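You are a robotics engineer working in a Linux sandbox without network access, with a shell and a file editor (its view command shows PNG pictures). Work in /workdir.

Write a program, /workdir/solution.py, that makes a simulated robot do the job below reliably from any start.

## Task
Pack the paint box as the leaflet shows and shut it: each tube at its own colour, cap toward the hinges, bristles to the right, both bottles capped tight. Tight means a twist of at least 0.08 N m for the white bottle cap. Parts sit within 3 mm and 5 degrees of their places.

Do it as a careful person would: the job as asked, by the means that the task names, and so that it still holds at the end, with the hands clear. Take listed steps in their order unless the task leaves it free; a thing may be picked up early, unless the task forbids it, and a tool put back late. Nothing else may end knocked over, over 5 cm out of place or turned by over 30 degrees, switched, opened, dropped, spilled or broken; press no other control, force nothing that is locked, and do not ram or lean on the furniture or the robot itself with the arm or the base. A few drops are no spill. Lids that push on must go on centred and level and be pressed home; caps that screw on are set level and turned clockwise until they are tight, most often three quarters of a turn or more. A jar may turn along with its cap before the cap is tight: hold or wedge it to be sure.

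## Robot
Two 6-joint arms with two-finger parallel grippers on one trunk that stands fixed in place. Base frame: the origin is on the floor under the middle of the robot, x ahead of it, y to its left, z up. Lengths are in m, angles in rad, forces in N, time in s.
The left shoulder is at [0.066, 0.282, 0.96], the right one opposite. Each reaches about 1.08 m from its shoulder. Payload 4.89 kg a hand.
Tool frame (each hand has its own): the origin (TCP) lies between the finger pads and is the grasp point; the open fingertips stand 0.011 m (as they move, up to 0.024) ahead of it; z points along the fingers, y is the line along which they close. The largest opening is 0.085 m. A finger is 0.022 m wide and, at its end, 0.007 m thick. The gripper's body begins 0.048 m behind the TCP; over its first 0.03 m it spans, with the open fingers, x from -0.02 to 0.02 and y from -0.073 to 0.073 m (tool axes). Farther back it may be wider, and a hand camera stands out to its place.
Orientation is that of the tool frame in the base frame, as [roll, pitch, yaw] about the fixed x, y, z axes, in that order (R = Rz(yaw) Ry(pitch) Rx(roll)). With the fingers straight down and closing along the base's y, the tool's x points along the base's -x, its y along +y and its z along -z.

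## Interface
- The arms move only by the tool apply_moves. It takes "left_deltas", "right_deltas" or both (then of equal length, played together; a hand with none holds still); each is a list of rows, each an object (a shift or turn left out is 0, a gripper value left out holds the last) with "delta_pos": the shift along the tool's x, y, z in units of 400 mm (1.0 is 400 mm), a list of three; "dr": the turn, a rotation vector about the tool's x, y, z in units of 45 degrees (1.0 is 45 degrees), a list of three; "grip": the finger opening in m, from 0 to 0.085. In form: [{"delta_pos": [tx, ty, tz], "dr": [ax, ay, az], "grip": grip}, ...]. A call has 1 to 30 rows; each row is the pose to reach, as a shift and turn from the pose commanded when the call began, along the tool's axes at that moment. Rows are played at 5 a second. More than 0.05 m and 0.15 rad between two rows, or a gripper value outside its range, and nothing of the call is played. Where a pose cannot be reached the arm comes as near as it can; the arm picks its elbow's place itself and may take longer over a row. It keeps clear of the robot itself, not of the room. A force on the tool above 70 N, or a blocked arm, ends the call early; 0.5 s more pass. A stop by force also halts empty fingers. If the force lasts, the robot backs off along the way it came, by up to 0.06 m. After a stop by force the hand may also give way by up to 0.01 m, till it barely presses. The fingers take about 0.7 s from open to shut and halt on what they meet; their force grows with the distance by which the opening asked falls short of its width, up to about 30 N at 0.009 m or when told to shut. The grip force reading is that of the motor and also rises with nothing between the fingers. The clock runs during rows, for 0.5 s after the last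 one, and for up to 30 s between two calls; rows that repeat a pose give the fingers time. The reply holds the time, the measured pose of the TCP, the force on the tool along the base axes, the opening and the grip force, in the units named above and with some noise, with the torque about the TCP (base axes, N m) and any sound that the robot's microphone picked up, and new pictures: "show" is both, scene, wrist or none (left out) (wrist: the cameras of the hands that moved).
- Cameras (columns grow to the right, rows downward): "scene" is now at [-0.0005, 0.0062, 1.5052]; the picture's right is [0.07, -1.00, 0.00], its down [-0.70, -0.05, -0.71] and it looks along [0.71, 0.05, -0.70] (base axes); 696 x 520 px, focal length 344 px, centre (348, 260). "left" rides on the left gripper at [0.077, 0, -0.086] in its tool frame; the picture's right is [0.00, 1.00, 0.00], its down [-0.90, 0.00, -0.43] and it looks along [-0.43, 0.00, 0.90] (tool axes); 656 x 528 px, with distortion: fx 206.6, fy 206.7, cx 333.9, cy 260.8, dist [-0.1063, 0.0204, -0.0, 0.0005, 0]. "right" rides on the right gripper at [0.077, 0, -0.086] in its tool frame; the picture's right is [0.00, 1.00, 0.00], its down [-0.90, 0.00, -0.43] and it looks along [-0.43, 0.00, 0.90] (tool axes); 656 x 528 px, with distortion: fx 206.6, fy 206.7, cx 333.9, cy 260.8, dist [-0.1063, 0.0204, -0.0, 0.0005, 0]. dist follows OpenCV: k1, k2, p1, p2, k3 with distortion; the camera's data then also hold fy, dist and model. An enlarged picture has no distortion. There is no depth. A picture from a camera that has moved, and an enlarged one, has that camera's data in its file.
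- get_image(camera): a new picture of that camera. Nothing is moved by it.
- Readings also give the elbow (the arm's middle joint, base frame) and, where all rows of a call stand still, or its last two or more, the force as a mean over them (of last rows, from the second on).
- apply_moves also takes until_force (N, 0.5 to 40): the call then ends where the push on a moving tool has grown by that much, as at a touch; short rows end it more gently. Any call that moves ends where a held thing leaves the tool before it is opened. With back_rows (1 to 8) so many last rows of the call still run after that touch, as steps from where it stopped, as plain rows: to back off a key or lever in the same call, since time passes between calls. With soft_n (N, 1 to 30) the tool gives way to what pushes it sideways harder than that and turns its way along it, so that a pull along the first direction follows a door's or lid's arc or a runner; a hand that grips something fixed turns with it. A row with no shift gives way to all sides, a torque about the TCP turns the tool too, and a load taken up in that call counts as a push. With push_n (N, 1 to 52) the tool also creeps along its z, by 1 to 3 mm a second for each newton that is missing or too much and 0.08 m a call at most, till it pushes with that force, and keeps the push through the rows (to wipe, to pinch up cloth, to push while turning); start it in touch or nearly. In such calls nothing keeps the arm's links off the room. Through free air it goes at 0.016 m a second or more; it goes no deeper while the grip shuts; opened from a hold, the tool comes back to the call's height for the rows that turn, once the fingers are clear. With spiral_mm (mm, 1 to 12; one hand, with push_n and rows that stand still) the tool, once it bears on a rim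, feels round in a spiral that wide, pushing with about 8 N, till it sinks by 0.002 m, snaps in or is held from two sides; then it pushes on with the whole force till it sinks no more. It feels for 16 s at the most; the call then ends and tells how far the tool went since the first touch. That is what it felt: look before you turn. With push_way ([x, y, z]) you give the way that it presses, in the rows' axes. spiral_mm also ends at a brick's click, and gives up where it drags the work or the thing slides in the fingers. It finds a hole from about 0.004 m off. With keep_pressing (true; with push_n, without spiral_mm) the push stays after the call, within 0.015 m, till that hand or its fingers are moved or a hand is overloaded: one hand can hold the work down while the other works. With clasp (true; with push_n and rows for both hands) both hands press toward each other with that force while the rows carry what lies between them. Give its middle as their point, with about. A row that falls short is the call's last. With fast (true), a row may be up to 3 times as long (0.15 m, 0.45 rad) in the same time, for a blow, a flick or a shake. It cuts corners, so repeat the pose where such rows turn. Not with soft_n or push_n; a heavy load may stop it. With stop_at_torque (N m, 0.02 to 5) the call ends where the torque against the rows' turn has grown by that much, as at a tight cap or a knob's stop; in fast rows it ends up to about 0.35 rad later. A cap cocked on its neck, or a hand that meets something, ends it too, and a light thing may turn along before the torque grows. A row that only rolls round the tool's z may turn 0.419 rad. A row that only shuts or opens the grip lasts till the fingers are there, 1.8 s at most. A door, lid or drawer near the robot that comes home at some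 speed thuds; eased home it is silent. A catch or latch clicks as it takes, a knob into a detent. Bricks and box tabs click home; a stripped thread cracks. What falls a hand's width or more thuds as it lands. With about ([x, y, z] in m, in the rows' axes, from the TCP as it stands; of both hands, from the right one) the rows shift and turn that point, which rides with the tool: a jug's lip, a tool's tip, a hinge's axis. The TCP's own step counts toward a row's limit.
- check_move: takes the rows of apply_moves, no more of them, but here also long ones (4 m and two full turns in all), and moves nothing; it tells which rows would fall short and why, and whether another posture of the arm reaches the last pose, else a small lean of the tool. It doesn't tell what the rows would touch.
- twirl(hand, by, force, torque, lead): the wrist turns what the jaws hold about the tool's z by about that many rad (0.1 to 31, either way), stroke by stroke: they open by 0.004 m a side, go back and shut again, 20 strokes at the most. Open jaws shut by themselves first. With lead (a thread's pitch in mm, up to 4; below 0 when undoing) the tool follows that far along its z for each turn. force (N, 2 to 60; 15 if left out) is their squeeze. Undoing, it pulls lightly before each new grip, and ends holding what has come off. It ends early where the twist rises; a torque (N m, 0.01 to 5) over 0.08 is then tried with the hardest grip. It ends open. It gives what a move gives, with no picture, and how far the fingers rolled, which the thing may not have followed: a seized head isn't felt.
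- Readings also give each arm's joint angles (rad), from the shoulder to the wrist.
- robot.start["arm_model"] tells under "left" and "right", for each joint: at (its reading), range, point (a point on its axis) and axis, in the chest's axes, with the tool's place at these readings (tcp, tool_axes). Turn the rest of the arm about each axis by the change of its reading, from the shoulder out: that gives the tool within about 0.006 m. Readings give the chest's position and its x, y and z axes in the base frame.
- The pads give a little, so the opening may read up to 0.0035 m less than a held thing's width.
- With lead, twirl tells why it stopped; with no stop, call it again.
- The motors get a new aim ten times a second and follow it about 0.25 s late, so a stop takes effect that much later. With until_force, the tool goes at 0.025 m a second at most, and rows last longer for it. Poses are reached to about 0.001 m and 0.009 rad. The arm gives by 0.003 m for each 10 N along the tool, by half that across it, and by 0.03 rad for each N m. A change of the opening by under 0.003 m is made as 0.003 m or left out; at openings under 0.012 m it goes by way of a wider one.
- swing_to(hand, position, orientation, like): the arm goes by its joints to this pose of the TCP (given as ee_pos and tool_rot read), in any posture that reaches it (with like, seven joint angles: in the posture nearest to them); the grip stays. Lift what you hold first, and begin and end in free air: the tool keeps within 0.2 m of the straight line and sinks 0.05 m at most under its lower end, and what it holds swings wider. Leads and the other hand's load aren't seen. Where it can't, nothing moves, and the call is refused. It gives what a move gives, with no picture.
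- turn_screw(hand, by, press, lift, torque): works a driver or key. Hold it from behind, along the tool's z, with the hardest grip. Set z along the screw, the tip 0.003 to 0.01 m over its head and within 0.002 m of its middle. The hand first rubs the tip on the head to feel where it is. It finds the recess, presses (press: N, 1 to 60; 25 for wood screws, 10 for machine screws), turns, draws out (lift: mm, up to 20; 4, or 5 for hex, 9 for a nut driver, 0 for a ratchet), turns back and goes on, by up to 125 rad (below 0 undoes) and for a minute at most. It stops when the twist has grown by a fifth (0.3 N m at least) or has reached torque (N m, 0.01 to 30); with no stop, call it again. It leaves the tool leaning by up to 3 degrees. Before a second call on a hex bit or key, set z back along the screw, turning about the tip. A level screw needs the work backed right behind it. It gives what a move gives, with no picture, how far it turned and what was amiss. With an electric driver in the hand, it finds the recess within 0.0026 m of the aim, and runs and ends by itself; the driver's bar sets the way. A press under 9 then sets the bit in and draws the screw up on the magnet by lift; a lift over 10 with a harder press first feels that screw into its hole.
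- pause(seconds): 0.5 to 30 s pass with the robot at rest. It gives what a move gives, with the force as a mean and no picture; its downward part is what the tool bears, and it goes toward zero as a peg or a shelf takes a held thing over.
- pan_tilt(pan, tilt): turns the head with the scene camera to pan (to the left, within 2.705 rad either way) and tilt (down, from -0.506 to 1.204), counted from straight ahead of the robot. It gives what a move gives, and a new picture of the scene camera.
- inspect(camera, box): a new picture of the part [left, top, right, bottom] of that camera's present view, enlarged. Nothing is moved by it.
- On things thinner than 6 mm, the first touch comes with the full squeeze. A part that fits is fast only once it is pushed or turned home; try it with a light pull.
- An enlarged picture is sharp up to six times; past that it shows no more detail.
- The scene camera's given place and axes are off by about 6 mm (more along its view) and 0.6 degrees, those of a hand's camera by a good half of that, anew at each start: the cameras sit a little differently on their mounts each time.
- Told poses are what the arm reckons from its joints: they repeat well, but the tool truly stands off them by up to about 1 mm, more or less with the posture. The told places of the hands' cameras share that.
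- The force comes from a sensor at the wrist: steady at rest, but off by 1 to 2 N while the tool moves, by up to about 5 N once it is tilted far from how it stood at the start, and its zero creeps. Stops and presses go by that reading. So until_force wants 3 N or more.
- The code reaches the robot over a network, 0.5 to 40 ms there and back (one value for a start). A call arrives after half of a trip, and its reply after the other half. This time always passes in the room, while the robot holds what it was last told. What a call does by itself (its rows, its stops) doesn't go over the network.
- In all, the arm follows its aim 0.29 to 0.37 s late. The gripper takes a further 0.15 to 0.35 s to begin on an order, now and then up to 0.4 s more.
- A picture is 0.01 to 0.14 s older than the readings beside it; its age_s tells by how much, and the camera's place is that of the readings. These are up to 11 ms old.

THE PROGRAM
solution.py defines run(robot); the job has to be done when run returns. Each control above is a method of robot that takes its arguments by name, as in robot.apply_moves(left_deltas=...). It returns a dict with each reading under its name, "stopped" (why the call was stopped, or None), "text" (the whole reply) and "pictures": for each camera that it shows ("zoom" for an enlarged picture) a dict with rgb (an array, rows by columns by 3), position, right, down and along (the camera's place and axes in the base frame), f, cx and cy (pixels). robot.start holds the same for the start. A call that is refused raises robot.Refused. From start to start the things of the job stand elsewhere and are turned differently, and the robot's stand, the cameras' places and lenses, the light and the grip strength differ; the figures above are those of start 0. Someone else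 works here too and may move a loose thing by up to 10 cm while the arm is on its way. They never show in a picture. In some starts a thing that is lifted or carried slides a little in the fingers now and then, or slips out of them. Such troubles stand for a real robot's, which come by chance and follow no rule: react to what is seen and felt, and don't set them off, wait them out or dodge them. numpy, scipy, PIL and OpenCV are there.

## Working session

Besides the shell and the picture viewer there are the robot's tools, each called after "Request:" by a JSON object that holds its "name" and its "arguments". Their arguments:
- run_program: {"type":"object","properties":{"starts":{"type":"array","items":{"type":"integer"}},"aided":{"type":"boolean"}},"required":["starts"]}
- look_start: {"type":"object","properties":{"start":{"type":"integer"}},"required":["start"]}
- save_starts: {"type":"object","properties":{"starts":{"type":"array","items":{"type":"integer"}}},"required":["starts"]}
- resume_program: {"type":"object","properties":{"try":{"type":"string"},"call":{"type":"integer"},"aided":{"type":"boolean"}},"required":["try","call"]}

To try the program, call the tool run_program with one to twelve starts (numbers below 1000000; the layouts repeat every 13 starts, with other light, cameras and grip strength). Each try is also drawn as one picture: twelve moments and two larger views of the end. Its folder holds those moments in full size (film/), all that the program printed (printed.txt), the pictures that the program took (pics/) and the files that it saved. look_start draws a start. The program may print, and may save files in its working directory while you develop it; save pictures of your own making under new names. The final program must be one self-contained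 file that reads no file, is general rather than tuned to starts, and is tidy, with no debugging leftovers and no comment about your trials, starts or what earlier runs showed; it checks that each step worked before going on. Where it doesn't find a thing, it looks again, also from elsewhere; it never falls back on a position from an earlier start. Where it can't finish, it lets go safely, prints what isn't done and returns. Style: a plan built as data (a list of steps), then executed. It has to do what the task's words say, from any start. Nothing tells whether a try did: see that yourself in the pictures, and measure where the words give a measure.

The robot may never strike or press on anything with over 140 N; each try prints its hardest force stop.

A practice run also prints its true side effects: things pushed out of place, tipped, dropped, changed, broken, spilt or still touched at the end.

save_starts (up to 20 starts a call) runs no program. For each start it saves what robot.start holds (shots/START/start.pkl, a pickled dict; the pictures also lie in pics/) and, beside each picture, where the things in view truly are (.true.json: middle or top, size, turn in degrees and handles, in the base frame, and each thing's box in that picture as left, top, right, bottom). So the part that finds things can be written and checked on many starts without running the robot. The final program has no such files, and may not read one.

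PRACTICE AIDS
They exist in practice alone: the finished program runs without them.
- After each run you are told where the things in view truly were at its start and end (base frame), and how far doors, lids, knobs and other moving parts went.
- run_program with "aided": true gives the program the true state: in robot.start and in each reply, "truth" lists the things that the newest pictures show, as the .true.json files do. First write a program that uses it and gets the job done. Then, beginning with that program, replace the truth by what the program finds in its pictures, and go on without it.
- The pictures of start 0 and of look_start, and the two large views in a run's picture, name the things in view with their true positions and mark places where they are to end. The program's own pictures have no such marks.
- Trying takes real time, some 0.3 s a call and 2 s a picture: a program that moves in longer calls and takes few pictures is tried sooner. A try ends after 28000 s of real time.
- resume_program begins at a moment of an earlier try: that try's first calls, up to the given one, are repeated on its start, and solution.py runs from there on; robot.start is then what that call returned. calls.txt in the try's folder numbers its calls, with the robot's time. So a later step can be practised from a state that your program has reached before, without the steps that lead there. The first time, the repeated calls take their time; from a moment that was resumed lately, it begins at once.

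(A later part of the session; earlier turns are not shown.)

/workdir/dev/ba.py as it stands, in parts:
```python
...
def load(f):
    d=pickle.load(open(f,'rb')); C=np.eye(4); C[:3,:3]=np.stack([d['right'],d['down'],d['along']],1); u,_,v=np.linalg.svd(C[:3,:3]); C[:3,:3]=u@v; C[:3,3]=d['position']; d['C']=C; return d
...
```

```bash
cd /workdir && cat src/40_kin.py src/50_arm.py src/55_scene.py src/60_plan.py
```

```text
# ---------------------------------------------------------------------------------- the arms' reach

class Linkage:
    """An arm's joints for poses of its tool, with the elbow up and the wrist turned outward."""

    def __init__(self, model, chest):
        points, axes = np.array(model['point']), np.array(model['axis'])
        self.base, across = points[0] + chest, axes[1]

        def planar(v):
            return np.linalg.norm(v - across * (v @ across))

        self.upper, self.fore = planar(points[3] - points[1]), planar(points[4] - points[3])
        wrist = points[6] + axes[6] * ((points[5] - points[6]) @ axes[6])
        self.offset = (wrist - points[0]) @ across
        self.knuckle = planar(wrist - points[4])
        self.tool = np.linalg.norm(wrist - model['tcp'])

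    def solve(self, T):
        """For one pose or many: the reach to spare (negative where a joint forbids it), the wrist's roll,
        and the line of the links from the elbow to the gripper."""
        x, y, z, tcp = (T[..., :3, column] for column in range(4))
        wrist = tcp - self.tool * z
        flat = np.linalg.norm(wrist[..., :2] - self.base[:2], axis=-1)
        pan = np.arctan2(wrist[..., 1] - self.base[1], wrist[..., 0] - self.base[0])
        pan = pan - np.arcsin(self.offset / np.maximum(flat, 0.2))
        across = np.stack([-np.sin(pan), np.cos(pan), 0 * pan], axis=-1)
        outward = unit(np.cross(z, across))
        joint = wrist - self.offset * across - self.knuckle * outward
        length = np.linalg.norm(joint - self.base, axis=-1, keepdims=True)
        way = (joint - self.base) / length
        along = np.clip((self.upper ** 2 - self.fore ** 2 + length ** 2) / (2 * length), 0, self.upper)
        elbow = self.base + way * along + np.cross(way, across) * np.sqrt(self.upper ** 2 - along ** 2)
        roll = np.arctan2(np.sum(outward * y, axis=-1), -np.sum(outward * x, axis=-1))
        allowed = (flat > 0.3) & (np.abs(roll) < 2.88) & (np.abs(np.sum(z * across, axis=-1)) < 0.93)
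        links = np.stack([elbow, joint, joint + self.offset * across, wrist, tcp - 0.2 * z], axis=-2)
        return np.where(allowed, self.upper + self.fore - length[..., 0], -1.0), roll, links


# ---------------------------------------------------------------------------------- moving an arm

class Trouble(Exception):
    """A step did not go as it should."""


class Rig:
    """The robot with its newest readings."""

    def __init__(self, robot):
        self.robot, self.state, self.lenses = robot, dict(robot.start), robot.start['pictures']
        self.arms = self.left, self.right = Arm(self, 'left'), Arm(self, 'right')

    def call(self, control, **arguments):
        reply = getattr(self.robot, control)(**arguments)
        self.state.update(reply)
        return reply


class Arm:
    def __init__(self, rig, name):
        self.rig, self.name = rig, name
        self.linkage = Linkage(rig.state['arm_model'][name], np.array(rig.state['chest position']))
        self.aim, self.mount = self.pose, MOUNT
        self.held = self.in_hand = None

    def read(self, what):
        return np.array(self.rig.state[f'{self.name}_{what}'])

    @property
    def pose(self):
        return pose(self.read('ee_pos'), Rotation.from_euler('xyz', self.read('tool_rot')).as_matrix())

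    @property
    def width(self):
        return float(self.read('gripper_width'))

    def spare(self, T):
        return self.linkage.solve(T)[0]

    def between(self, A, B, step=0.045, swing=0.135):
        """Poses from A to B, round the way that the wrist's range allows."""
        (yaw_a, lean_a), (yaw_b, lean_b) = yaw_and_lean(A), yaw_and_lean(B)
        change = (yaw_b - yaw_a + np.pi) % (2 * np.pi) - np.pi
        rolls = self.linkage.solve(np.array([A, B]))[1]
        change += 2 * np.pi * np.round((rolls[0] - rolls[1] - change) / (2 * np.pi))
        angle = np.hypot(change, np.linalg.norm(lean_b - lean_a)) * (1 + 0.3 * np.linalg.norm([lean_a, lean_b], axis=1).max())
        count = int(np.ceil(max(gap(A, B)[0] / step, angle / swing, 1)))
        return [tool_pose(A[:3, 3] + (B[:3, 3] - A[:3, 3]) * part, yaw_a + change * part, lean_a + (lean_b - lean_a) * part)
                for part in np.arange(1, count + 1) / count]

    def path(self, *poses, **limits):
        return [T for A, B in zip((self.aim,) + poses, poses) for T in self.between(A, B, **limits)]

    def rows(self, poses, grip=None):
        rows = []
        for T in poses:
            six = six_of(inv(self.aim) @ T)
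            rows.append({'delta_pos': (six[:3] / 0.4).tolist(), 'dr': (six[3:] / (45 * DEG)).tolist()})
            if grip is not None:
                rows[-1]['grip'] = float(np.clip(grip, 0, OPEN))
        return rows

    def play(self, poses, grip=None, **options):
        """Run through poses; returns why the arm stopped early, or None."""
        poses = list(poses)
        while poses:
            count = next((i for i, T in enumerate(poses[:30]) if gap(self.aim, T)[1] > 2.9), 30)
            part, poses = poses[:count], poses[count:]
            reply = self.rig.call('apply_moves', **{self.name + '_deltas': self.rows(part, grip)}, **options)
            if reply['stopped'] or gap(part[-1], self.pose)[0] > 0.012:
                self.aim = self.pose
                return reply['stopped'] or 'fell short'
            self.aim = part[-1]
        return None

    def move(self, *poses, grip=None, **options):
        """Go through poses in free air and come to rest."""
        stopped = self.play(self.path(*poses) + [poses[-1]], grip, **options)
        if stopped:
            raise Trouble(f'the {self.name} arm was stopped: {stopped}')

    def steer(self, T):
        """Go to a pose close by and correct for the joints' friction."""
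        self.move(T)
        for _ in range(3):
            off, askew = gap(self.pose, T)
            if off < 0.2 * MM and askew < 0.12 * DEG:
                break
            self.move(self.aim @ inv(self.pose) @ T)

    def feel(self, T, force=4.0):
        """Go slowly to a pose; tells whether something was touched on the way."""
        return self.play(self.path(T, step=0.005), until_force=force) is not None

    def jaws(self, opening):
        self.play([self.aim] * 2, opening)

    def look(self, points, margin=0.01):
        """An enlarged picture that holds these points."""
        local = apply(inv(self.pose @ self.mount), points)
        flat = np.vstack([(local[:, :2] + side * margin) / np.maximum(local[:, 2:], 0.03) for side in (-1, 1)])
        lens, square = self.rig.lenses[self.name], np.sum(flat ** 2, axis=1, keepdims=True)
        size = np.array(lens['rgb'].shape[1::-1])
        pixels = flat * (1 + lens['dist'][0] * square + lens['dist'][1] * square ** 2) * lens['f'] + (lens['cx'], lens['cy'])
        low, high = np.clip([pixels.min(0), pixels.max(0)], 0, size)
        half = np.clip(np.max((high - low) / size), 1 / 6, 1) * size / 2
        middle = np.clip((low + high) / 2, half, size - half)
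        box = np.round(np.r_[middle - half, middle + half]).astype(int).tolist()
        picture = self.rig.robot.inspect(camera=self.name, box=box)['pictures']['zoom']
        tool = camera_pose(picture) @ inv(MOUNT)
        view = View(picture, tool @ self.mount, [(finger_screen(round(self.width / MM)), tool)])
        view.tool, view.opening = tool, round(self.width / MM, 1)
        return view


# ---------------------------------------------------------------------------------- what is where

LID_OPEN = 95 * DEG
RESTING = [3 * MM, 3 * MM, 1.5 * MM, 2 * DEG, 2 * DEG, 5 * DEG]
ANYHOW = [6 * MM, 6 * MM, 6 * MM, 15 * DEG, 15 * DEG, 10 * DEG]
FLAT = [3 * MM, 3 * MM, 1 * MM, 0.15 * DEG, 0.15 * DEG, 1 * DEG]


class Part:
    def __init__(self, kind, paint='paint'):
        self.kind, self.shape, self.paint, self.pose = kind, kind.shape, paint, None
        self.name = kind.name if paint == 'paint' else f'{paint} {kind.name}'


class Scene:
    """The poses of the bench, the box and the parts, as last seen."""

    def __init__(self):
        self.bench = self.box = None
        self.lid, self.grey = LID_OPEN, MAT_GREY
        self.tubes = {paint: Part(TUBE, paint) for paint in PAINTS}
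        self.bottles, self.caps, self.brushes = ([Part(kind) for _ in range(count)]
                                                 for kind, count in ((BOTTLE, 2), (CAP, 2), (BRUSH, 3)))
        self.bar, self.divider, self.dipper = Part(BAR), Part(DIVIDER), Part(DIPPER)
        self.parts = [*self.tubes.values(), *self.bottles, *self.brushes, *self.caps, self.bar, self.divider, self.dipper]

    def case(self):
        return [(BOX.shape, self.box), (LID, self.box @ hinged(self.lid))]

    def loose(self, *but):
        return [(part.shape, part.pose) for part in self.parts if part.pose is not None and part not in but]

    def things(self, *but):
        return [(BENCH, self.bench)] + self.case() + self.loose(*but)

    def within(self, frame, places, half, middle=(0, 0)):
        """Which places lie over a rectangle of a frame."""
        return np.all(np.abs((places[..., :2] - frame[:2, 3]) @ frame[:2, :2] - middle) < half, axis=-1)

    def in_box(self, T):
        return self.within(self.box, T[:3, 3], (0.16, 0.102))

    def move_box(self, box):
        """The box is now here, and so is what lies in it."""
        for part in self.parts:
            if part.pose is not None and self.in_box(part.pose) and part.pose[2, 3] < box[2, 3] + 0.07:
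                part.pose = box @ inv(self.box) @ part.pose
        self.box = box

    def squared(self, kind, T):
        """A round thing's pose, spun about its axis so that its y lies level or along the bench."""
        if not kind.round:
            return T
        y = np.cross(UP, T[:3, 2]) if np.hypot(*T[:2, 2]) > 0.1 else np.cross(T[:3, 2], self.bench[:3, 0])
        return pose(T[:3, 3], np.stack([np.cross(unit(y), T[:3, 2]), unit(y), T[:3, 2]], axis=1))

    def grade(self, views, part, T):
        return grade(views, part.shape, T, self.grey, part.paint)

    def chart(self, views, middle, half, *but):
        """A map of a piece of the table, without what is known to be there already."""
        chart = Chart(views, np.subtract(middle, half), np.add(middle, half), 2 * MM, self.grey)
        chart.blank_out(self.case() + self.loose(*but) + [(BACKDROP, self.bench)])
        return chart

    def candidates(self, chart, part, count=1):
        """Where things like this part seem to lie on the table, with their grades, the best first."""
        def on_mat(places):
            return self.within(self.bench, places, (0.445, 0.175))

        def on_table(places):
            return self.within(self.bench, places, (0.59, 0.35), (0, 0.095)) & ~self.within(self.bench, places, (0.42, 0.15))

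        levels = [(MAT_TOP, on_mat), (TABLE_TOP, on_table)] + [(MAT_TOP + 0.012, on_mat)] * (part.kind is BRUSH)
        found = [pair for height, allowed in levels for pair in chart.search(part.kind, height, count + 8, allowed)]
        return self.borne_out(chart.views, part, sorted(found, key=lambda pair: -pair[0])[:2 * count + 10], RESTING)

    def borne_out(self, views, part, found, doubt):
        others = self.case() + self.loose(part)
        views, graded, kept = [view.among(others) for view in views], [], []
        for score, T in found:
            T = fit(views, part.shape, T, doubt, 3 * MM)
            graded.append((self.grade(views, part, T), score, self.squared(part.kind, T)))
        for mark, _, T in sorted(graded, key=lambda entry: -entry[0] * entry[1] ** 0.3):
            if room(part.shape, T, [(part.shape, U) for _, U in kept], 1 * MM) > -1 * MM:
                kept.append((mark, T))
        return kept


# ---------------------------------------------------------------------------------- choosing grips and ways

HOVER = 0.045
REGRASP = 6.0


class Station:
    """A pose at which a part is taken up, put down, or passed from hand to hand in the air."""

    def __init__(self, T, cost=0.0, final=False, airborne=False, most_lean=62 * DEG):
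        self.pose, self.cost, self.final, self.airborne, self.most_lean = T, cost, final, airborne, most_lean


class Hold:
    """An arm that has a part by a grip at a station, with the opening at which its fingers come and go."""

    def __init__(self, arm, grip, station, tool, opening, cost):
        self.arm, self.grip, self.station, self.tool, self.opening, self.cost = arm, grip, station, tool, opening, cost
        self.part_pose = tool @ inv(grip.pose)


def links_room(arm, tool, things):
    """The room round the forearm and wrist."""
    joints = arm.linkage.solve(tool)[2]
    line = np.vstack([np.linspace(a, b, count) for a, b, count in zip(joints, joints[1:], (14, 5, 4, 2))])
    return min(shape.clearance(apply(inv(T), line), 0.08) for shape, T in things[:3]) - 0.05


def hand_room(tool, opening, things, limit=0.02):
    return room(hand_shape(round(opening / MM * 2) / 2), tool, things, limit)


class Route:
    """The search for the cheapest chain of holds that brings a part to one of its goals."""

    def __init__(self, scene, arms, part, goals, slack=0.0):
        self.scene, self.arms, self.part, self.goals, self.slack = scene, arms, part, goals, slack
        self.things, self.grips = scene.things(part), list(part.kind.grips)
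        self.holder = next((arm for arm in arms if arm.held is part), None)
        if self.holder:
            self.grips.append(Grip(inv(self.holder.in_hand), self.holder.held_width, 0.0))
        self.rough, self.hold = functools.lru_cache(None)(self.rough), functools.lru_cache(None)(self.hold)

    def rough(self, station):
        """All tool poses for a station, by twin and grip, and what they cost each arm by reach and lean alone."""
        tools = station.pose @ np.array(self.part.kind.twins)[:, None] @ np.array([grip.pose for grip in self.grips])
        lean = np.arccos(np.clip(-tools[..., 2, 2], -1, 1))
        cost = (lean / (40 * DEG)) ** 2 + 0.3 * (1 + tools[..., 0, 0]) + [grip.cost for grip in self.grips]
        spare = np.array([np.min([arm.spare(T) for T in (tools, tools @ shift(z=-HOVER), shift(z=HOVER) @ tools)], axis=0)
                          for arm in self.arms])
        cost = cost + np.maximum(0, 1.2 - spare / 0.04) ** 2
        return tools, np.where((spare > 0.008) & (lean < station.most_lean), cost, np.inf)

    def hold(self, station, arm, grip, taking):
        """The best hold at a station that keeps clear of everything, or None."""
        tools, costs = self.rough(station)
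        width = self.grips[grip].width
        for twin in np.argsort(costs[arm, :, grip])[:np.isfinite(costs[arm, :, grip]).sum()]:
            tool = tools[twin, grip]
            if links_room(self.arms[arm], tool, self.things) < 0.004 - self.slack:
                continue
            for play, cost in ((12 * MM, 0.0), (7 * MM, 0.4), (4 * MM, 1.0)) if taking else ((6 * MM, 0.0), (2.5 * MM, 0.2)):
                opening = min(width + play, OPEN)
                left = hand_room(tool, opening, self.things, 3 * MM) + self.slack
                if left > 0.3 * MM and hand_room(tool @ shift(z=-HOVER), opening, self.things, 3 * MM) > 1 * MM:
                    cost += costs[arm, twin, grip] + max(0, 1 - left / (2.5 * MM))
                    return Hold(self.arms[arm], self.grips[grip], station, tool, opening, cost)
        return None

    def free_spots(self, avoid=()):
        """Level places with room round them, for each way that the part can lie and face."""
        kind, bench = self.part.kind, self.scene.bench
        spots = [(x, y, 0 if abs(y) < 0.16 else TABLE_TOP - MAT_TOP) for x in np.arange(-0.36, 0.4, 0.06)
                 for y in (-0.215, -0.125, -0.06, 0.02)]
        others = self.things[1:] + [(FIXTURES, bench)] + list(avoid)
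        middle = (self.part.pose[:3, 3] + self.goals[0].pose[:3, 3]) / 2 if self.goals else self.part.pose[:3, 3]
        wish = np.r_[0.68, middle[1]]
        spots.sort(key=lambda spot: np.linalg.norm(apply(bench, spot)[:2] - wish) + 0.03 * (spot[2] < 0))
        for resting, fold in kind.lies:
            rolls = 2.0 * (kind.round and fold == 1)
            for yaw in np.arange(0, 360 / fold, 45) if fold else [0]:
                poses = (bench @ shift(*spot) @ turn('z', yaw * DEG) @ resting for spot in spots)
                free = (T for T in poses if self.level_under(T) and room(kind.shape, T, others, 0.024) > 0.022)
                yield from (Station(T, REGRASP + rolls + 0.1 * rank) for rank, T in enumerate(itertools.islice(free, 0, 5, 2)))

    def level_under(self, T):
        corners, scene = apply(T, self.part.shape.corners), self.scene
        if corners[:, 2].min() > MAT_TOP - 4 * MM:
            return scene.within(scene.bench, corners, (0.42, 0.152)).all()
        return apply(inv(scene.bench), corners)[:, 1].max() < -0.17 and scene.within(scene.bench, corners, (0.58, 0.25)).all()

    def passing_places(self):
        between = self.scene.bench @ shift(0, -0.19, 0.21)
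        for (resting, _), yaw, tilt in itertools.product(self.part.kind.lies, range(0, 360, 90), (-45, 45)):
            T = between @ turn('y', tilt * DEG) @ turn('z', yaw * DEG) @ pose(axes=resting[:3, :3])
            yield Station(T, 1.5 * REGRASP, airborne=True)

    def apart(self, giving, taking):
        return giving.arm is not taking.arm and hand_room(
            giving.tool, giving.opening, [(hand_shape(round(taking.opening / MM)), taking.tool)]) > 0.012

    def search(self, stations):
        """A* over holds. Clearances are worked out only for the links that come to the front of the queue."""
        to_goal = np.min([self.rough(goal)[1].min(1) + goal.cost for goal in self.goals], axis=0)
        rest = np.minimum(to_goal, REGRASP + 1)
        queue, order, done = [], itertools.count(), set()

        def offer(spent, guess, chain, link):
            heapq.heappush(queue, (spent + guess, next(order), spent, chain, link))

        def take(spent, chain, station):
            costs = self.rough(station)[1].min(1)[:, :len(self.part.kind.grips)]
            for arm, grip in np.argwhere(np.isfinite(costs)).tolist():
                offer(spent, costs[arm, grip] + rest[arm, grip], chain, (station, arm, grip, True))

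        def bring(spent, chain, arm, grip):
            for station in stations:
                cost = self.rough(station)[1][arm, :, grip].min() + station.cost
                if np.isfinite(cost):
                    offer(spent, cost + (not station.final), chain, (station, arm, grip, False))

        if self.holder:
            bring(0.0, [], self.arms.index(self.holder), len(self.grips) - 1)
        else:
            take(0.0, [], Station(self.part.pose))
        while queue:
            _, _, spent, chain, link = heapq.heappop(queue)
            station, arm, grip, taking = link
            key = (arm, grip) if taking else (station, arm, grip) if station.airborne else station
            hold = None if key in done else self.hold(*link)
            if hold is None:
                continue
            if not chain or chain[-1] is not hold:
                if taking and station.airborne and not self.apart(chain[-1], hold):
                    continue
                spent += hold.cost + station.cost * (not taking)
                offer(spent, rest[arm, grip] if taking else not station.final, chain + [hold], link)
            elif station.final:
                return chain
            else:
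                done.add(key)
                bring(spent, chain, arm, grip) if taking else take(spent, chain, station)
        return None

    def holds(self):
        """The chain of holds, straight to a goal if that can be done, else by way of other stations."""
        return self.search(self.goals) or self.search([*self.goals, *self.free_spots(), *self.passing_places()])


def clear_way(arm, goal, things, opening):
    """Poses that lead the hand and its load round everything to a goal."""
    def left(T):
        load = room(arm.held.shape, T @ arm.in_hand, things) if arm.held else 1.0
        return min(load, hand_room(T, opening, things), links_room(arm, T, things) + 0.008)

    def stood_off(T, height, back):
        toward = unit(arm.linkage.base[:2] - T[:2, 3])
        return shift(*toward * back, max(0.0, height - T[2, 3])) @ T

    start = arm.aim
    wanted = min(0.012, left(start) - 1 * MM, left(goal) - 1 * MM)
    top = max(start[2, 3], goal[2, 3])
    ways = [[]] + [[stood_off(start, height, a), stood_off(goal, height, b)] for height in (top, 0.87, 0.93, 1.0, 1.07)
                   if height >= top for a, b in itertools.product((0.0, 0.08, 0.2), repeat=2)]
    ways.sort(key=lambda way: np.linalg.norm(np.diff([T[:3, 3] for T in (start, *way, goal)], axis=0), axis=1).sum())
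    for way in ways:
        poses = arm.path(*way, goal, step=0.02, swing=0.15)
        if arm.spare(np.array(poses)).min() > min(0.004, arm.spare(start) - 1 * MM) and all(left(T) > wanted for T in poses):
            return [*way, goal]
    raise Trouble(f'no clear way for the {arm.name} arm')
```

```bash
cd /workdir && cat dev/lib.py dev/rig0.py dev/t12.py dev/t14.py dev/build0.sh dev/mont.py dev/pk2png.py; cat dev/e2.py; ls runs runs/009_start0 shots/0
```

```text
import pickle,glob,sys,time,os,json
for _f in sorted(glob.glob('/workdir/src/*.py')): exec(compile(open(_f).read(),_f,'exec'))
np.set_printoptions(precision=2,suppress=True,linewidth=200)
def loadv(f,mount=MOUNT):
    d=pickle.load(open(f,'rb')); tool=camera_pose(d)@inv(MOUNT)
    v=View(d,tool@mount,[(finger_screen(round(d.get('width',.085)/MM)),tool)]); v.tool=tool; v.truth=d.get('truth'); v.name=f; v.width=d.get('width',.085); return v
def draw(v,items,sc=1,col=(0,255,0)):
    im=cv2.resize(v.rgb[...,::-1],None,fx=sc,fy=sc,interpolation=cv2.INTER_CUBIC).copy()
    for shape,T in items:
        for p in outline(v,shape,T)[1]: cv2.circle(im,tuple(np.round((p+0.5)*sc-0.5).astype(int)),0 if sc<2 else 1,col,-1)
    return im[::-1,::-1]
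def mont(ims,cols,sc,out='tmp/a.png'):
    ims=[cv2.resize(i,(int(656*sc),int(528*sc)),interpolation=cv2.INTER_AREA) for i in ims]
    while len(ims)%cols: ims.append(ims[0]*0)
    cv2.imwrite(out,np.vstack([np.hstack(ims[i:i+cols]) for i in range(0,len(ims),cols)]))
def truth(s):
    t=[]
    for f in ('scene','left','right'):
        for a in json.load(open(f'/workdir/shots/{s%13}/pics/000_{f}.true.json'))['things']:
            if not any(a['centre']==b['centre'] for b in t): t.append(a)
    return t
def bench_of(t):
    d={a['name'].split()[1]:a for a in t}
    p,q=np.array(d['violet']['centre'][:2]),np.array(d['divider']['centre'][:2])
    R=turn('z',np.arctan2(*(q-p)[::-1])-np.arctan2(159,610)); return pose([*p,0.752])@R@shift(.215,.079)
def show(T): return np.r_[T[:3,3]*1000,Rotation.from_matrix(T[:3,:3]).as_euler('xyz',degrees=True)].round(2)
import pickle
class Rig:
    def __init__(s,robot):
        s.robot=robot; s.state=dict(robot.start); s.lenses=robot.start['pictures']
        s.left=Arm(s,'left'); s.right=Arm(s,'right')
    def call(s,what,**kw):
        r=getattr(s.robot,what)(**kw); s.state.update(r); s.reply=r
        extra=[l for l in r['text'].split('\n') if not l.startswith(('left','right','time','chest','head'))]
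        if extra: print('   >',r['time'],' | '.join(extra)[:230])
        return r
def save(v,name):
    pickle.dump(dict(rgb=v.rgb,f=v.f,cx=v.centre[0]+.5,cy=v.centre[1]+.5,position=(v.tool@MOUNT)[:3,3],right=(v.tool@MOUNT)[:3,0],down=(v.tool@MOUNT)[:3,1],along=(v.tool@MOUNT)[:3,2]),open(name+'.pkl','wb')); cv2.imwrite(name+'.png',v.rgb[...,::-1])
def orb(P,yaw,el,d):
    return pose(P)@turn('z',yaw*DEG)@turn('y',(el-90)*DEG)@shift(z=d)@pose(axes=np.array([[0,1,0],[1,0,0],[0,0,-1.]]))@inv(MOUNT)
def say(a,tag=''):
    print(tag,a.rig.state['time'],(a.pose[:3,3]*1000).round(1),'err',((a.pose-a.aim)[:3,3]*1000).round(1),'F',a.read('force'),'M',a.read('wrist_torque'),'w',a.width,a.read('gripper_force'))
exec(open('dev/lib.py').read())
mounts=pickle.load(open('tmp/mounts.pkl','rb'))
for s in map(int,sys.argv[1:]):
    t=truth(s); Bn=bench_of(t)@shift(y=-.0045); t0=time.time()
    V=[loadv(f'runs/009_start{s}/{f}.pkl',mounts[s,f[-1]]) for f in ('s0l','s1l','s2r','s3r')]
    Bx=fit(V,BOX.shape,pose([*t[0]['centre'][:2],.752])@turn('z',t[0]['yaw']*DEG),[.01,.01,.001,.001,.001,.03],6*MM)
    for v in V: v.screens+=[(BOX.shape,Bx),(LID,Bx@hinged(95*DEG))]
    t0=time.time(); C=Chart(V,(.52,-.65),(1.1,.65),2*MM,MAT_GREY); print(s,end='')
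    for K,n in ((TUBE,8),(BOTTLE,2),(BRUSH,3),(CAP,2),(DIVIDER,1),(BAR,1),(DIPPER,1)):
        F=sorted(sum([C.search(K,h,12) for h in (TABLE_TOP,MAT_TOP)+((.764,) if K is BRUSH else ())],[]),key=lambda p:-p[0]); keep=[]
        for sc,T in F:
            if sum(np.linalg.norm(T[:3,3]-U[:3,3])<.018 for _,U in keep)<1: keep.append((sc,T))
        tr=np.array([a['centre'] for a in t if a['name'].split()[-1]==K.name.split()[-1]]).reshape(-1,3); out=[]
        for sc,T in keep[:n+4]:
            T=fit(V,K.shape,T,[.004,.004,.002,.03,.03,.06],3*MM); out.append((sc,grade(V,K.shape,T,MAT_GREY),T))
        out.sort(key=lambda o:-o[0]*o[1]); new=[(K.shape,o[2]) for o in out[:n]]
        if K is BRUSH: new.append((Shape(BENCH.solids[-2:]),Bn))
        C.blank_out(new)
        for v in V: v.screens+=new
        print('  ',K.name[-7:],*['%d/%d%s'%(sc*100,100*g,'(%.0f)'%(1000*np.linalg.norm(tr-T[:3,3],axis=1).min()) if len(tr) and np.linalg.norm(tr-T[:3,3],axis=1).min()<.05 else '') for sc,g,T in out[n-1:n+2]],end=';')
    print(' t %.1f'%(time.time()-t0))
exec(open('dev/lib.py').read())
class Fake:
    def __init__(s,st): s.start=pickle.load(open(f'shots/{st}/start.pkl','rb'))
def scene_of(s):
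    t=truth(s); S=Scene(); S.bench=bench_of(t)@shift(y=-.0045); S.box=pose([*t[0]['centre'][:2],.752])@turn('z',t[0]['yaw']*DEG)
    if abs(t[0]['yaw']+90)>20: S.box=S.bench@shift(y=-.01)
    bo=iter(S.bottles)
    for a in t[1:]:
        n=a['name'].split(); T=pose(a['centre'])@turn('z',a['yaw']*DEG)@turn('x',a['tilt']*DEG)
        if n[-1]=='tube': S.tubes[n[1]].pose=T
        elif n[-1]=='bottle': next(bo).pose=T
        elif n[-1]!='brush': p=getattr(S,n[-1]); p.pose=S.squared(p.kind,T)
    for p,y in zip(S.brushes,(-.0455,-.0855,-.1255)): p.pose=S.bench@shift(.305,y,.0165)
    if abs(t[0]['yaw']+90)>20: S.bar.pose=S.bench@shift(0,-.215,-.005)
    return S
def tell(h):
    y,l=yaw_and_lean(h.tool); return '%s%s(%.2f,%.2f) y%.0f l%.0f/%.0f o%.0f c%.1f'%(h.arm.name[0],'^'*h.station.airborne,*h.tool[:2,3],y/DEG,*(l/DEG),(h.opening-h.grip.width)/MM,h.cost+h.station.cost*h.station.final)
if __name__=='__main__':
  for s in map(int,sys.argv[1:]):
    R=Rig(Fake(s)); S=scene_of(s); print('--',s)
    jobs=[(p,shift(x*MM,.046,.0123)@RESTING_TUBE,[(dx,dz) for dx in (0,1,-1) for dz in (2.6,3.5,5)]) for p,x in zip(S.tubes.values(),SLOTS)]
    jobs+=[(S.bar,shift(0,.0132,.0293),[(0,0)]),(S.divider,shift(.01055,-.054,.021),[(0,0)]),(S.dipper,shift(.0404,-.054,.021),[(0,0)])]
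    jobs+=[(p,shift(x*MM,-.054,.031),[(0,0)]) for p,x in zip(S.bottles,SOCKETS[1:])]+[(p,shift(-.072,y*MM,.0303),[(0,0),(0,3)]) for p,y in zip(S.brushes,NOTCHES)]
    for p,seat,opts in jobs:
        t0=time.time(); H=Route(S,R.arms,p,[Station(S.box@shift(dx*MM,0,dz*MM)@seat,abs(dx)+dz*.4,True) for dx,dz in opts]).holds(); p.pose=S.box@seat
        if s==2 or not H or len(H)>2 or time.time()-t0>3: print(p.name,'%.1fs'%(time.time()-t0),*[tell(h) for h in H or []],sep=' | ')
cat src/10_geom.py src/20_hand.py src/30_vision.py src/40_kin.py src/50_arm.py dev/rig0.py $1 > solution.py
import sys,cv2,numpy as np
# mont.py out cols scale [rot] files...
out,cols,sc=sys.argv[1],int(sys.argv[2]),float(sys.argv[3]); fs=sys.argv[4:]
rot=fs[0]=='rot'
if rot: fs=fs[1:]
ims=[]
for f in fs:
    im=cv2.imread(f)
    if rot: im=im[::-1,::-1].copy()
    im=cv2.resize(im,None,fx=sc,fy=sc,interpolation=cv2.INTER_AREA if sc<1 else cv2.INTER_CUBIC)
    cv2.putText(im,'/'.join(f.split('/')[-2:])[-28:],(3,14),0,0.45,(0,255,255),1); ims.append(im)
H=max(i.shape[0] for i in ims); W=max(i.shape[1] for i in ims)
ims=[cv2.copyMakeBorder(i,0,H-i.shape[0],0,W-i.shape[1],0) for i in ims]
while len(ims)%cols: ims.append(ims[0]*0)
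cv2.imwrite(out,np.vstack([np.hstack(ims[i:i+cols]) for i in range(0,len(ims),cols)]))
import sys,pickle,cv2,numpy as np
out,cols,sc=sys.argv[1],int(sys.argv[2]),float(sys.argv[3]); ims=[]
for f in sys.argv[4:]:
    im=pickle.load(open(f,'rb'))['rgb'][::-1,::-1,::-1].copy(); im=cv2.resize(im,(int(656*sc),int(528*sc)),interpolation=cv2.INTER_AREA)
    cv2.putText(im,'/'.join(f.split('/')[-2:])[-28:],(3,14),0,0.45,(0,255,255),1); ims.append(im)
while len(ims)%cols: ims.append(ims[0]*0)
cv2.imwrite(out,np.vstack([np.hstack(ims[i:i+cols]) for i in range(0,len(ims),cols)]))
def shot(a,name,box):
    p=a.rig.robot.inspect(camera=a.name,box=box); z=p['pictures']['zoom']
    d={k:z[k] for k in ('rgb','f','cx','cy','position','right','down','along')}; d['width']=a.width; d['truth']=p.get('truth')
    pickle.dump(d,open(name+'.pkl','wb'))
def go(a,T): a.play(a.path(T,step=0.12,swing=0.4)+[T]*3,fast=True)
def run(robot):
    x=Rig(robot); L,R=x.left,x.right
    B=[150,10,518,306]
    go(L,tool_pose([0.82,0.33,1.06])); go(R,tool_pose([0.78,-0.12,1.06]))
    shot(L,'s0l',B); shot(L,'pl',[214,230,454,424]); shot(R,'s2r',B)
    go(R,tool_pose([0.76,-0.06,1.06],60*DEG)); shot(R,'yr',[150,70,518,366])
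    go(R,tool_pose([0.82,-0.38,1.06])); go(L,tool_pose([0.78,0.10,1.06]))
    shot(L,'s1l',B); shot(R,'s3r',B); shot(R,'pr',[214,230,454,424])
    go(L,tool_pose([0.76,0.06,1.06],-60*DEG)); shot(L,'yl',[150,70,518,366])
runs:
002_start1
003_start1
004_start2
005_start2
006_start2
007_start2
008_start11
008_start2
009_start0
009_start1
009_start10
009_start11
009_start12
009_start3
009_start4
009_start5
009_start6
009_start7
009_start8
009_start9

runs/009_start0:
calls.txt
film
film.png
pics
pl.pkl
pr.pkl
printed.txt
s0l.pkl
s1l.pkl
s2r.pkl
s3r.pkl
solution.py
yl.pkl
yr.pkl

shots/0:
pics
start.pkl
```

View /workdir/start0/pics/000_scene.png

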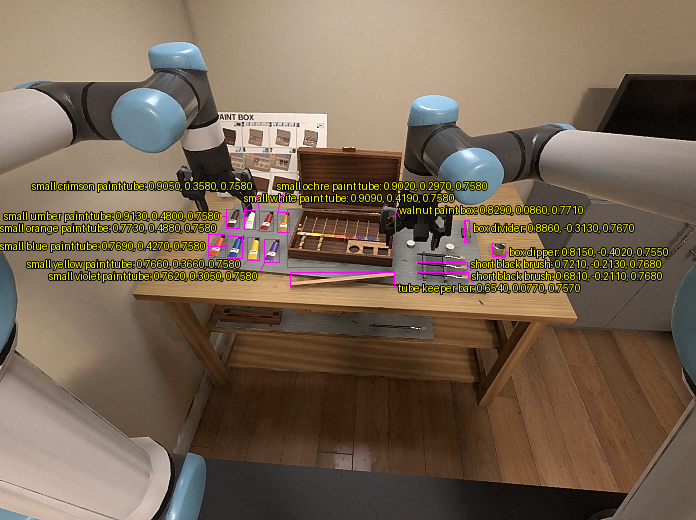

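```bash
cd /workdir && ls runs/008_start2 runs/005_start2 runs/004_start2 runs/003_start1 | head -150; python dev/pk2png.py tmp/a.png 3 0.75 runs/009_start0/{s0l,s1l,s2r,s3r,pl,yl}.pkl
```

```text
runs/003_start1:
calls.txt
film
film.png
pics
printed.txt
solution.py

runs/004_start2:
box.pkl
box.png
box90.pkl
box90.png
boxz.pkl
boxz.png
calls.txt
film
film.png
leaf.pkl
leaf.png
leafz.pkl
leafz.png
pics
printed.txt
sc.pkl
sc.png
solution.py

runs/005_start2:
b0.pkl
b0.png
b0y.pkl
b0y.png
b0z.pkl
b0z.png
b1.pkl
b1.png
b1y.pkl
b1y.png
b1z.pkl
b1z.png
b2.pkl
b2.png
b2y.pkl
b2y.png
b2z.pkl
b2z.png
b3.pkl
b3.png
b3y.pkl
b3y.png
b3z.pkl
b3z.png
b4.pkl
b4.png
b4y.pkl
b4y.png
b4z.pkl
b4z.png
b5.pkl
b5.png
b5y.pkl
b5y.png
b5z.pkl
b5z.png
calls.txt
film
film.png
leaf.pkl
leaf.png
leaf2.pkl
leaf2.png
leafq0.pkl
leafq0.png
leafq1.pkl
leafq1.png
leafq2.pkl
leafq2.png
leafq3.pkl
leafq3.png
leafz.pkl
leafz.png
pics
printed.txt
r0.pkl
r0.png
r0y.pkl
r0y.png
r0z.pkl
r0z.png
r1.pkl
r1.png
r1y.pkl
r1y.png
r1z.pkl
r1z.png
r2.pkl
r2.png
r2y.pkl
r2y.png
r2z.pkl
r2z.png
r3.pkl
r3.png
r3y.pkl
r3y.png
r3z.pkl
r3z.png
r4.pkl
r4.png
r4y.pkl
r4y.png
r4z.pkl
r4z.png
solution.py

runs/008_start2:
bar0.pkl
bar0.png
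bar1.pkl
bar1.png
bar2.pkl
bar2.png
bot0.pkl
bot0.png
bot1.pkl
bot1.png
bot2.pkl
bot2.png
bru0.pkl
bru0.png
bru1.pkl
bru1.png
bru2.pkl
bru2.png
bru3.pkl
bru3.png
calls.txt
cap0.pkl
cap0.png
cap1.pkl
cap1.png
cap2.pkl
cap2.png
dip0.pkl
dip0.png
dip1.pkl
dip1.png
dip2.pkl
dip2.png
```

View /workdir/tmp/a.png

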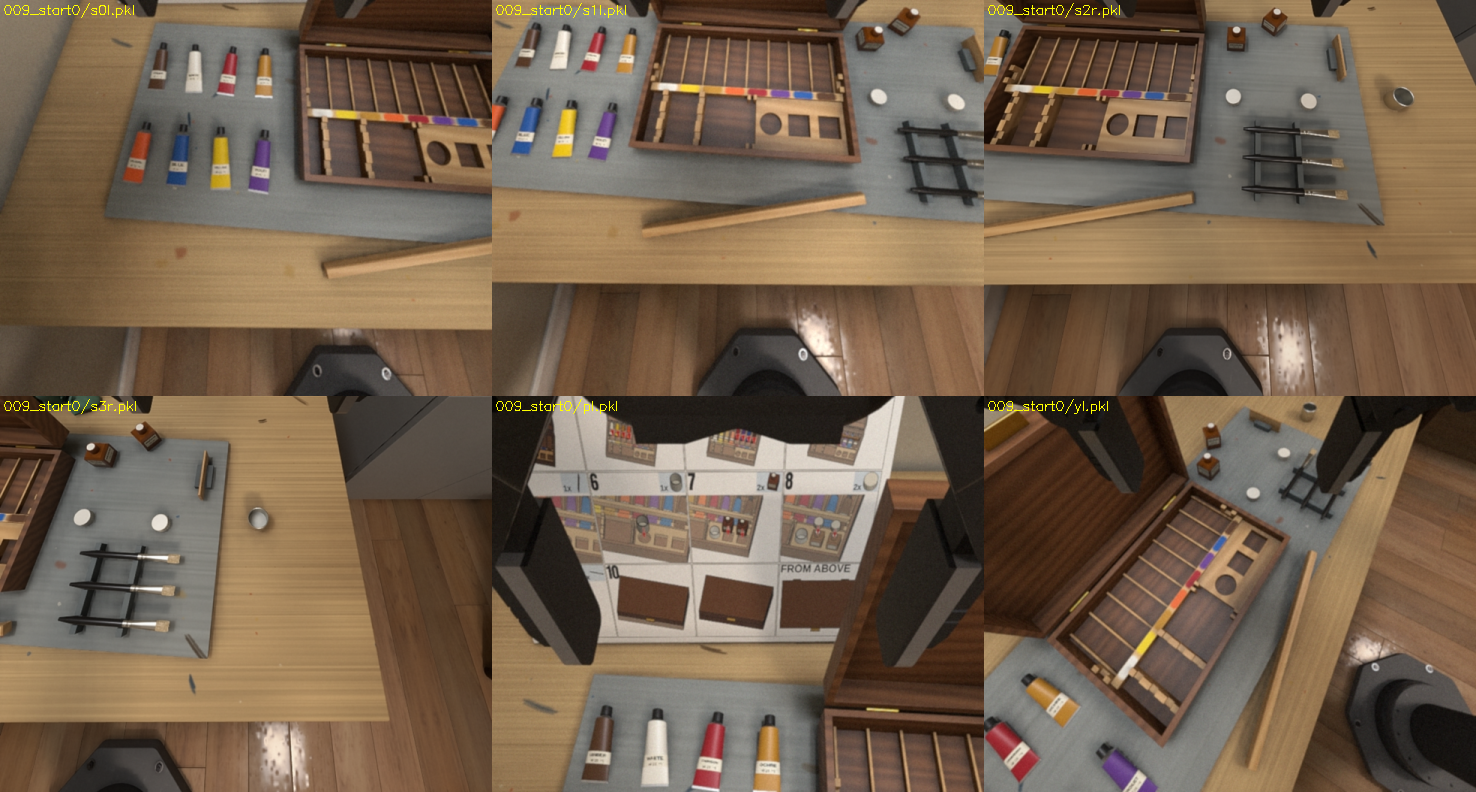

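```bash
cd /workdir && python dev/mont.py tmp/a.png 2 1.2 rot runs/005_start2/leafq{0,1,2,3}.png
```

```text
(no output)
```

View /workdir/tmp/a.png

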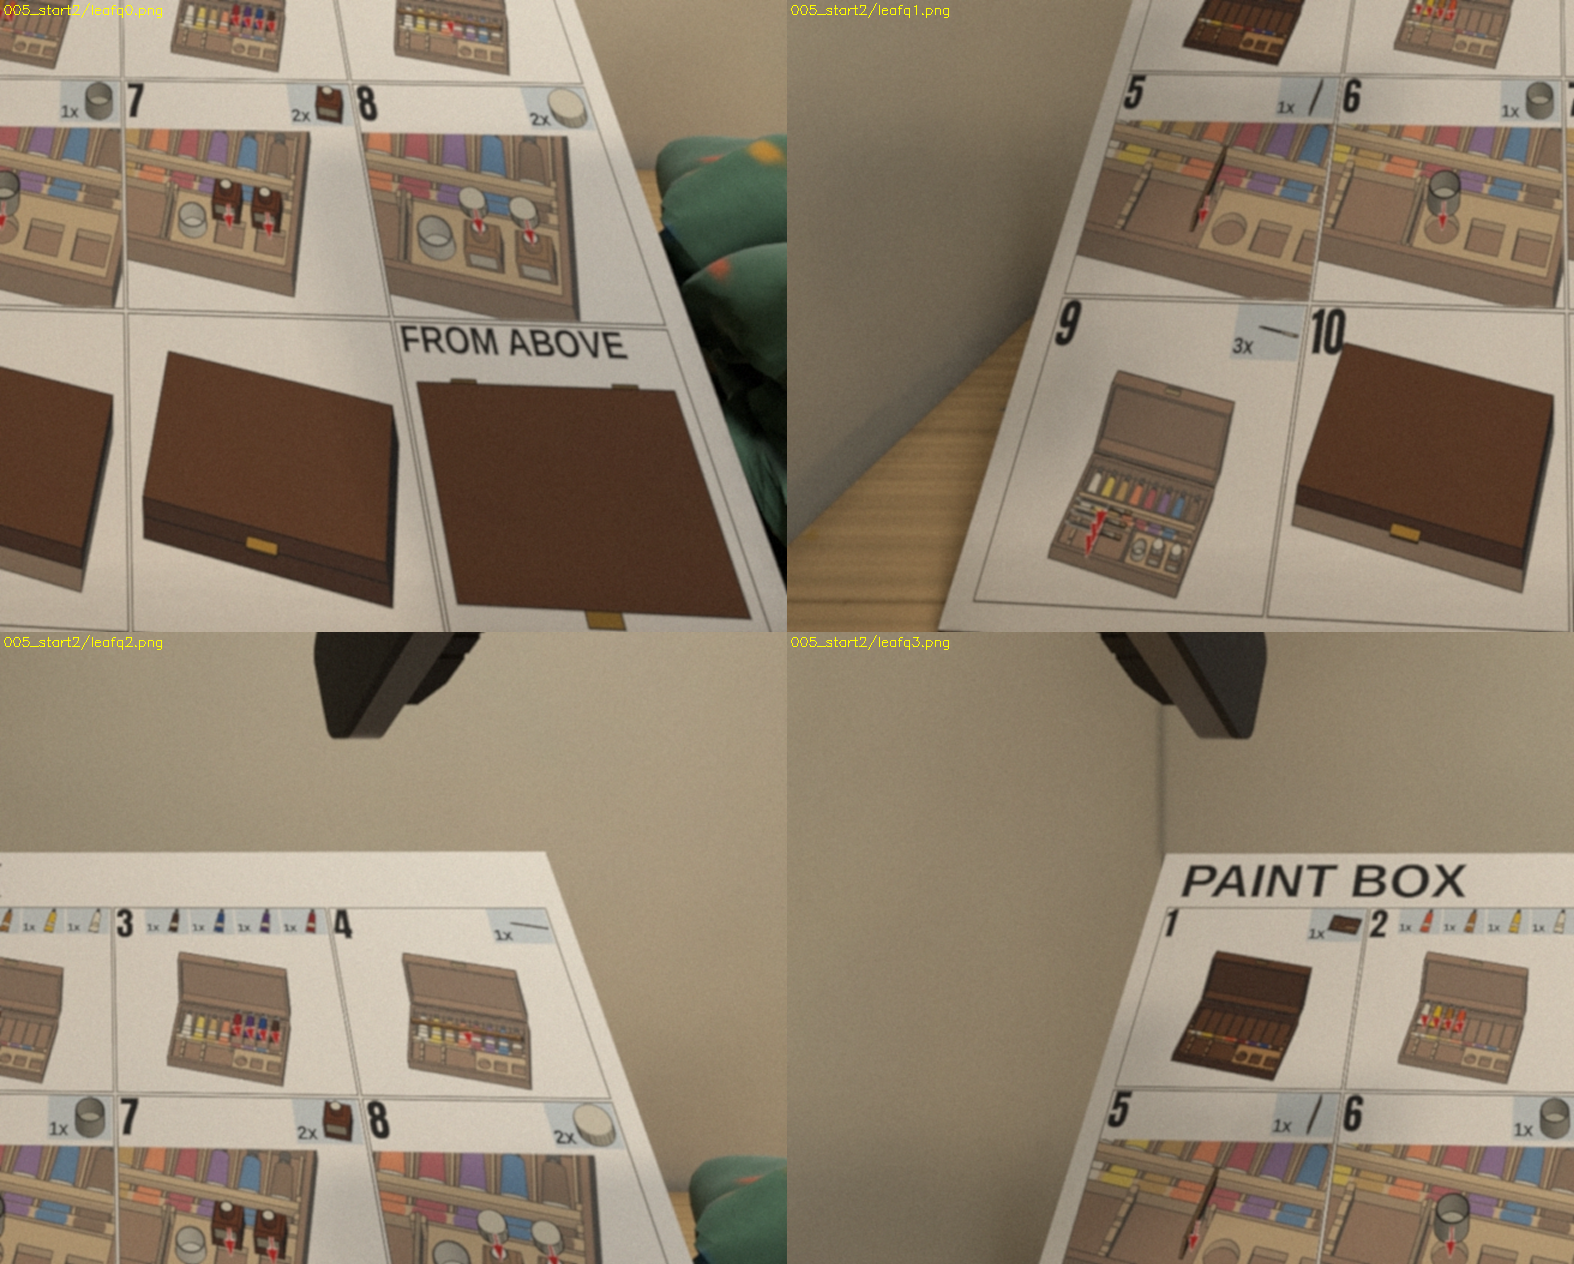

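```bash
cd /workdir && sed -e 's/if abs(t\[0\]\[.yaw.\]+90)>20: S.box=.*/pass/' -e 's/if abs(t\[0\]\[.yaw.\]+90)>20: S.bar.pose.*/pass/' -e 's/if s==2 or/if 1 or/' dev/t14.py > dev/t15.py && timeout 500 python dev/t15.py 11 8 12 | cut -c1-260; python -c "
import json;d=json.load(open('shots/11/pics/000_scene.true.json'));print(d.keys());print(d['things'][0]);print(d['things'][1])"
```

```text
dict_keys(['time_s', 'things'])
{'name': 'walnut paint box', 'centre': [0.871, 0.023, 0.771], 'size': [0.32, 0.204, 0.038], 'yaw': 87.0, 'tilt': 0, 'foot_top_z': [0.752, 0.79]}
{'name': 'small white paint tube', 'centre': [0.9, 0.361, 0.758], 'size': [0.029, 0.087, 0.02], 'yaw': -86.0, 'tilt': 8, 'foot_top_z': [0.742, 0.774], 'box': [263, 245, 271, 261]}
```

```bash
cd /workdir && diff dev/t14.py dev/t15.py; timeout 240 python -u dev/t15.py 11 2>&1 | cut -c1-260; echo rc $?
```

```text
6c6
<     if abs(t[0]['yaw']+90)>20: S.box=S.bench@shift(y=-.01)
---
>     pass
14c14
<     if abs(t[0]['yaw']+90)>20: S.bar.pose=S.bench@shift(0,-.215,-.005)
---
>     pass
26c26
<         if s==2 or not H or len(H)>2 or time.time()-t0>3: print(p.name,'%.1fs'%(time.time()-t0),*[tell(h) for h in H or []],sep=' | ')
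---
>         if 1 or not H or len(H)>2 or time.time()-t0>3: print(p.name,'%.1fs'%(time.time()-t0),*[tell(h) for h in H or []],sep=' | ')
-- 11
white tube | 3.9s | l(0.92,0.36) y4 l0/-0 o12 c0.0 | l(0.62,0.17) y89 l-0/-0 o6 c0.3 | r(0.62,0.17) y89 l15/-0 o12 c0.4 | r(0.80,-0.10) y177 l1/15 o2 c4.7
yellow tube | 73.3s
ochre tube | 70.5s
orange tube | 67.8s
rc 0
```

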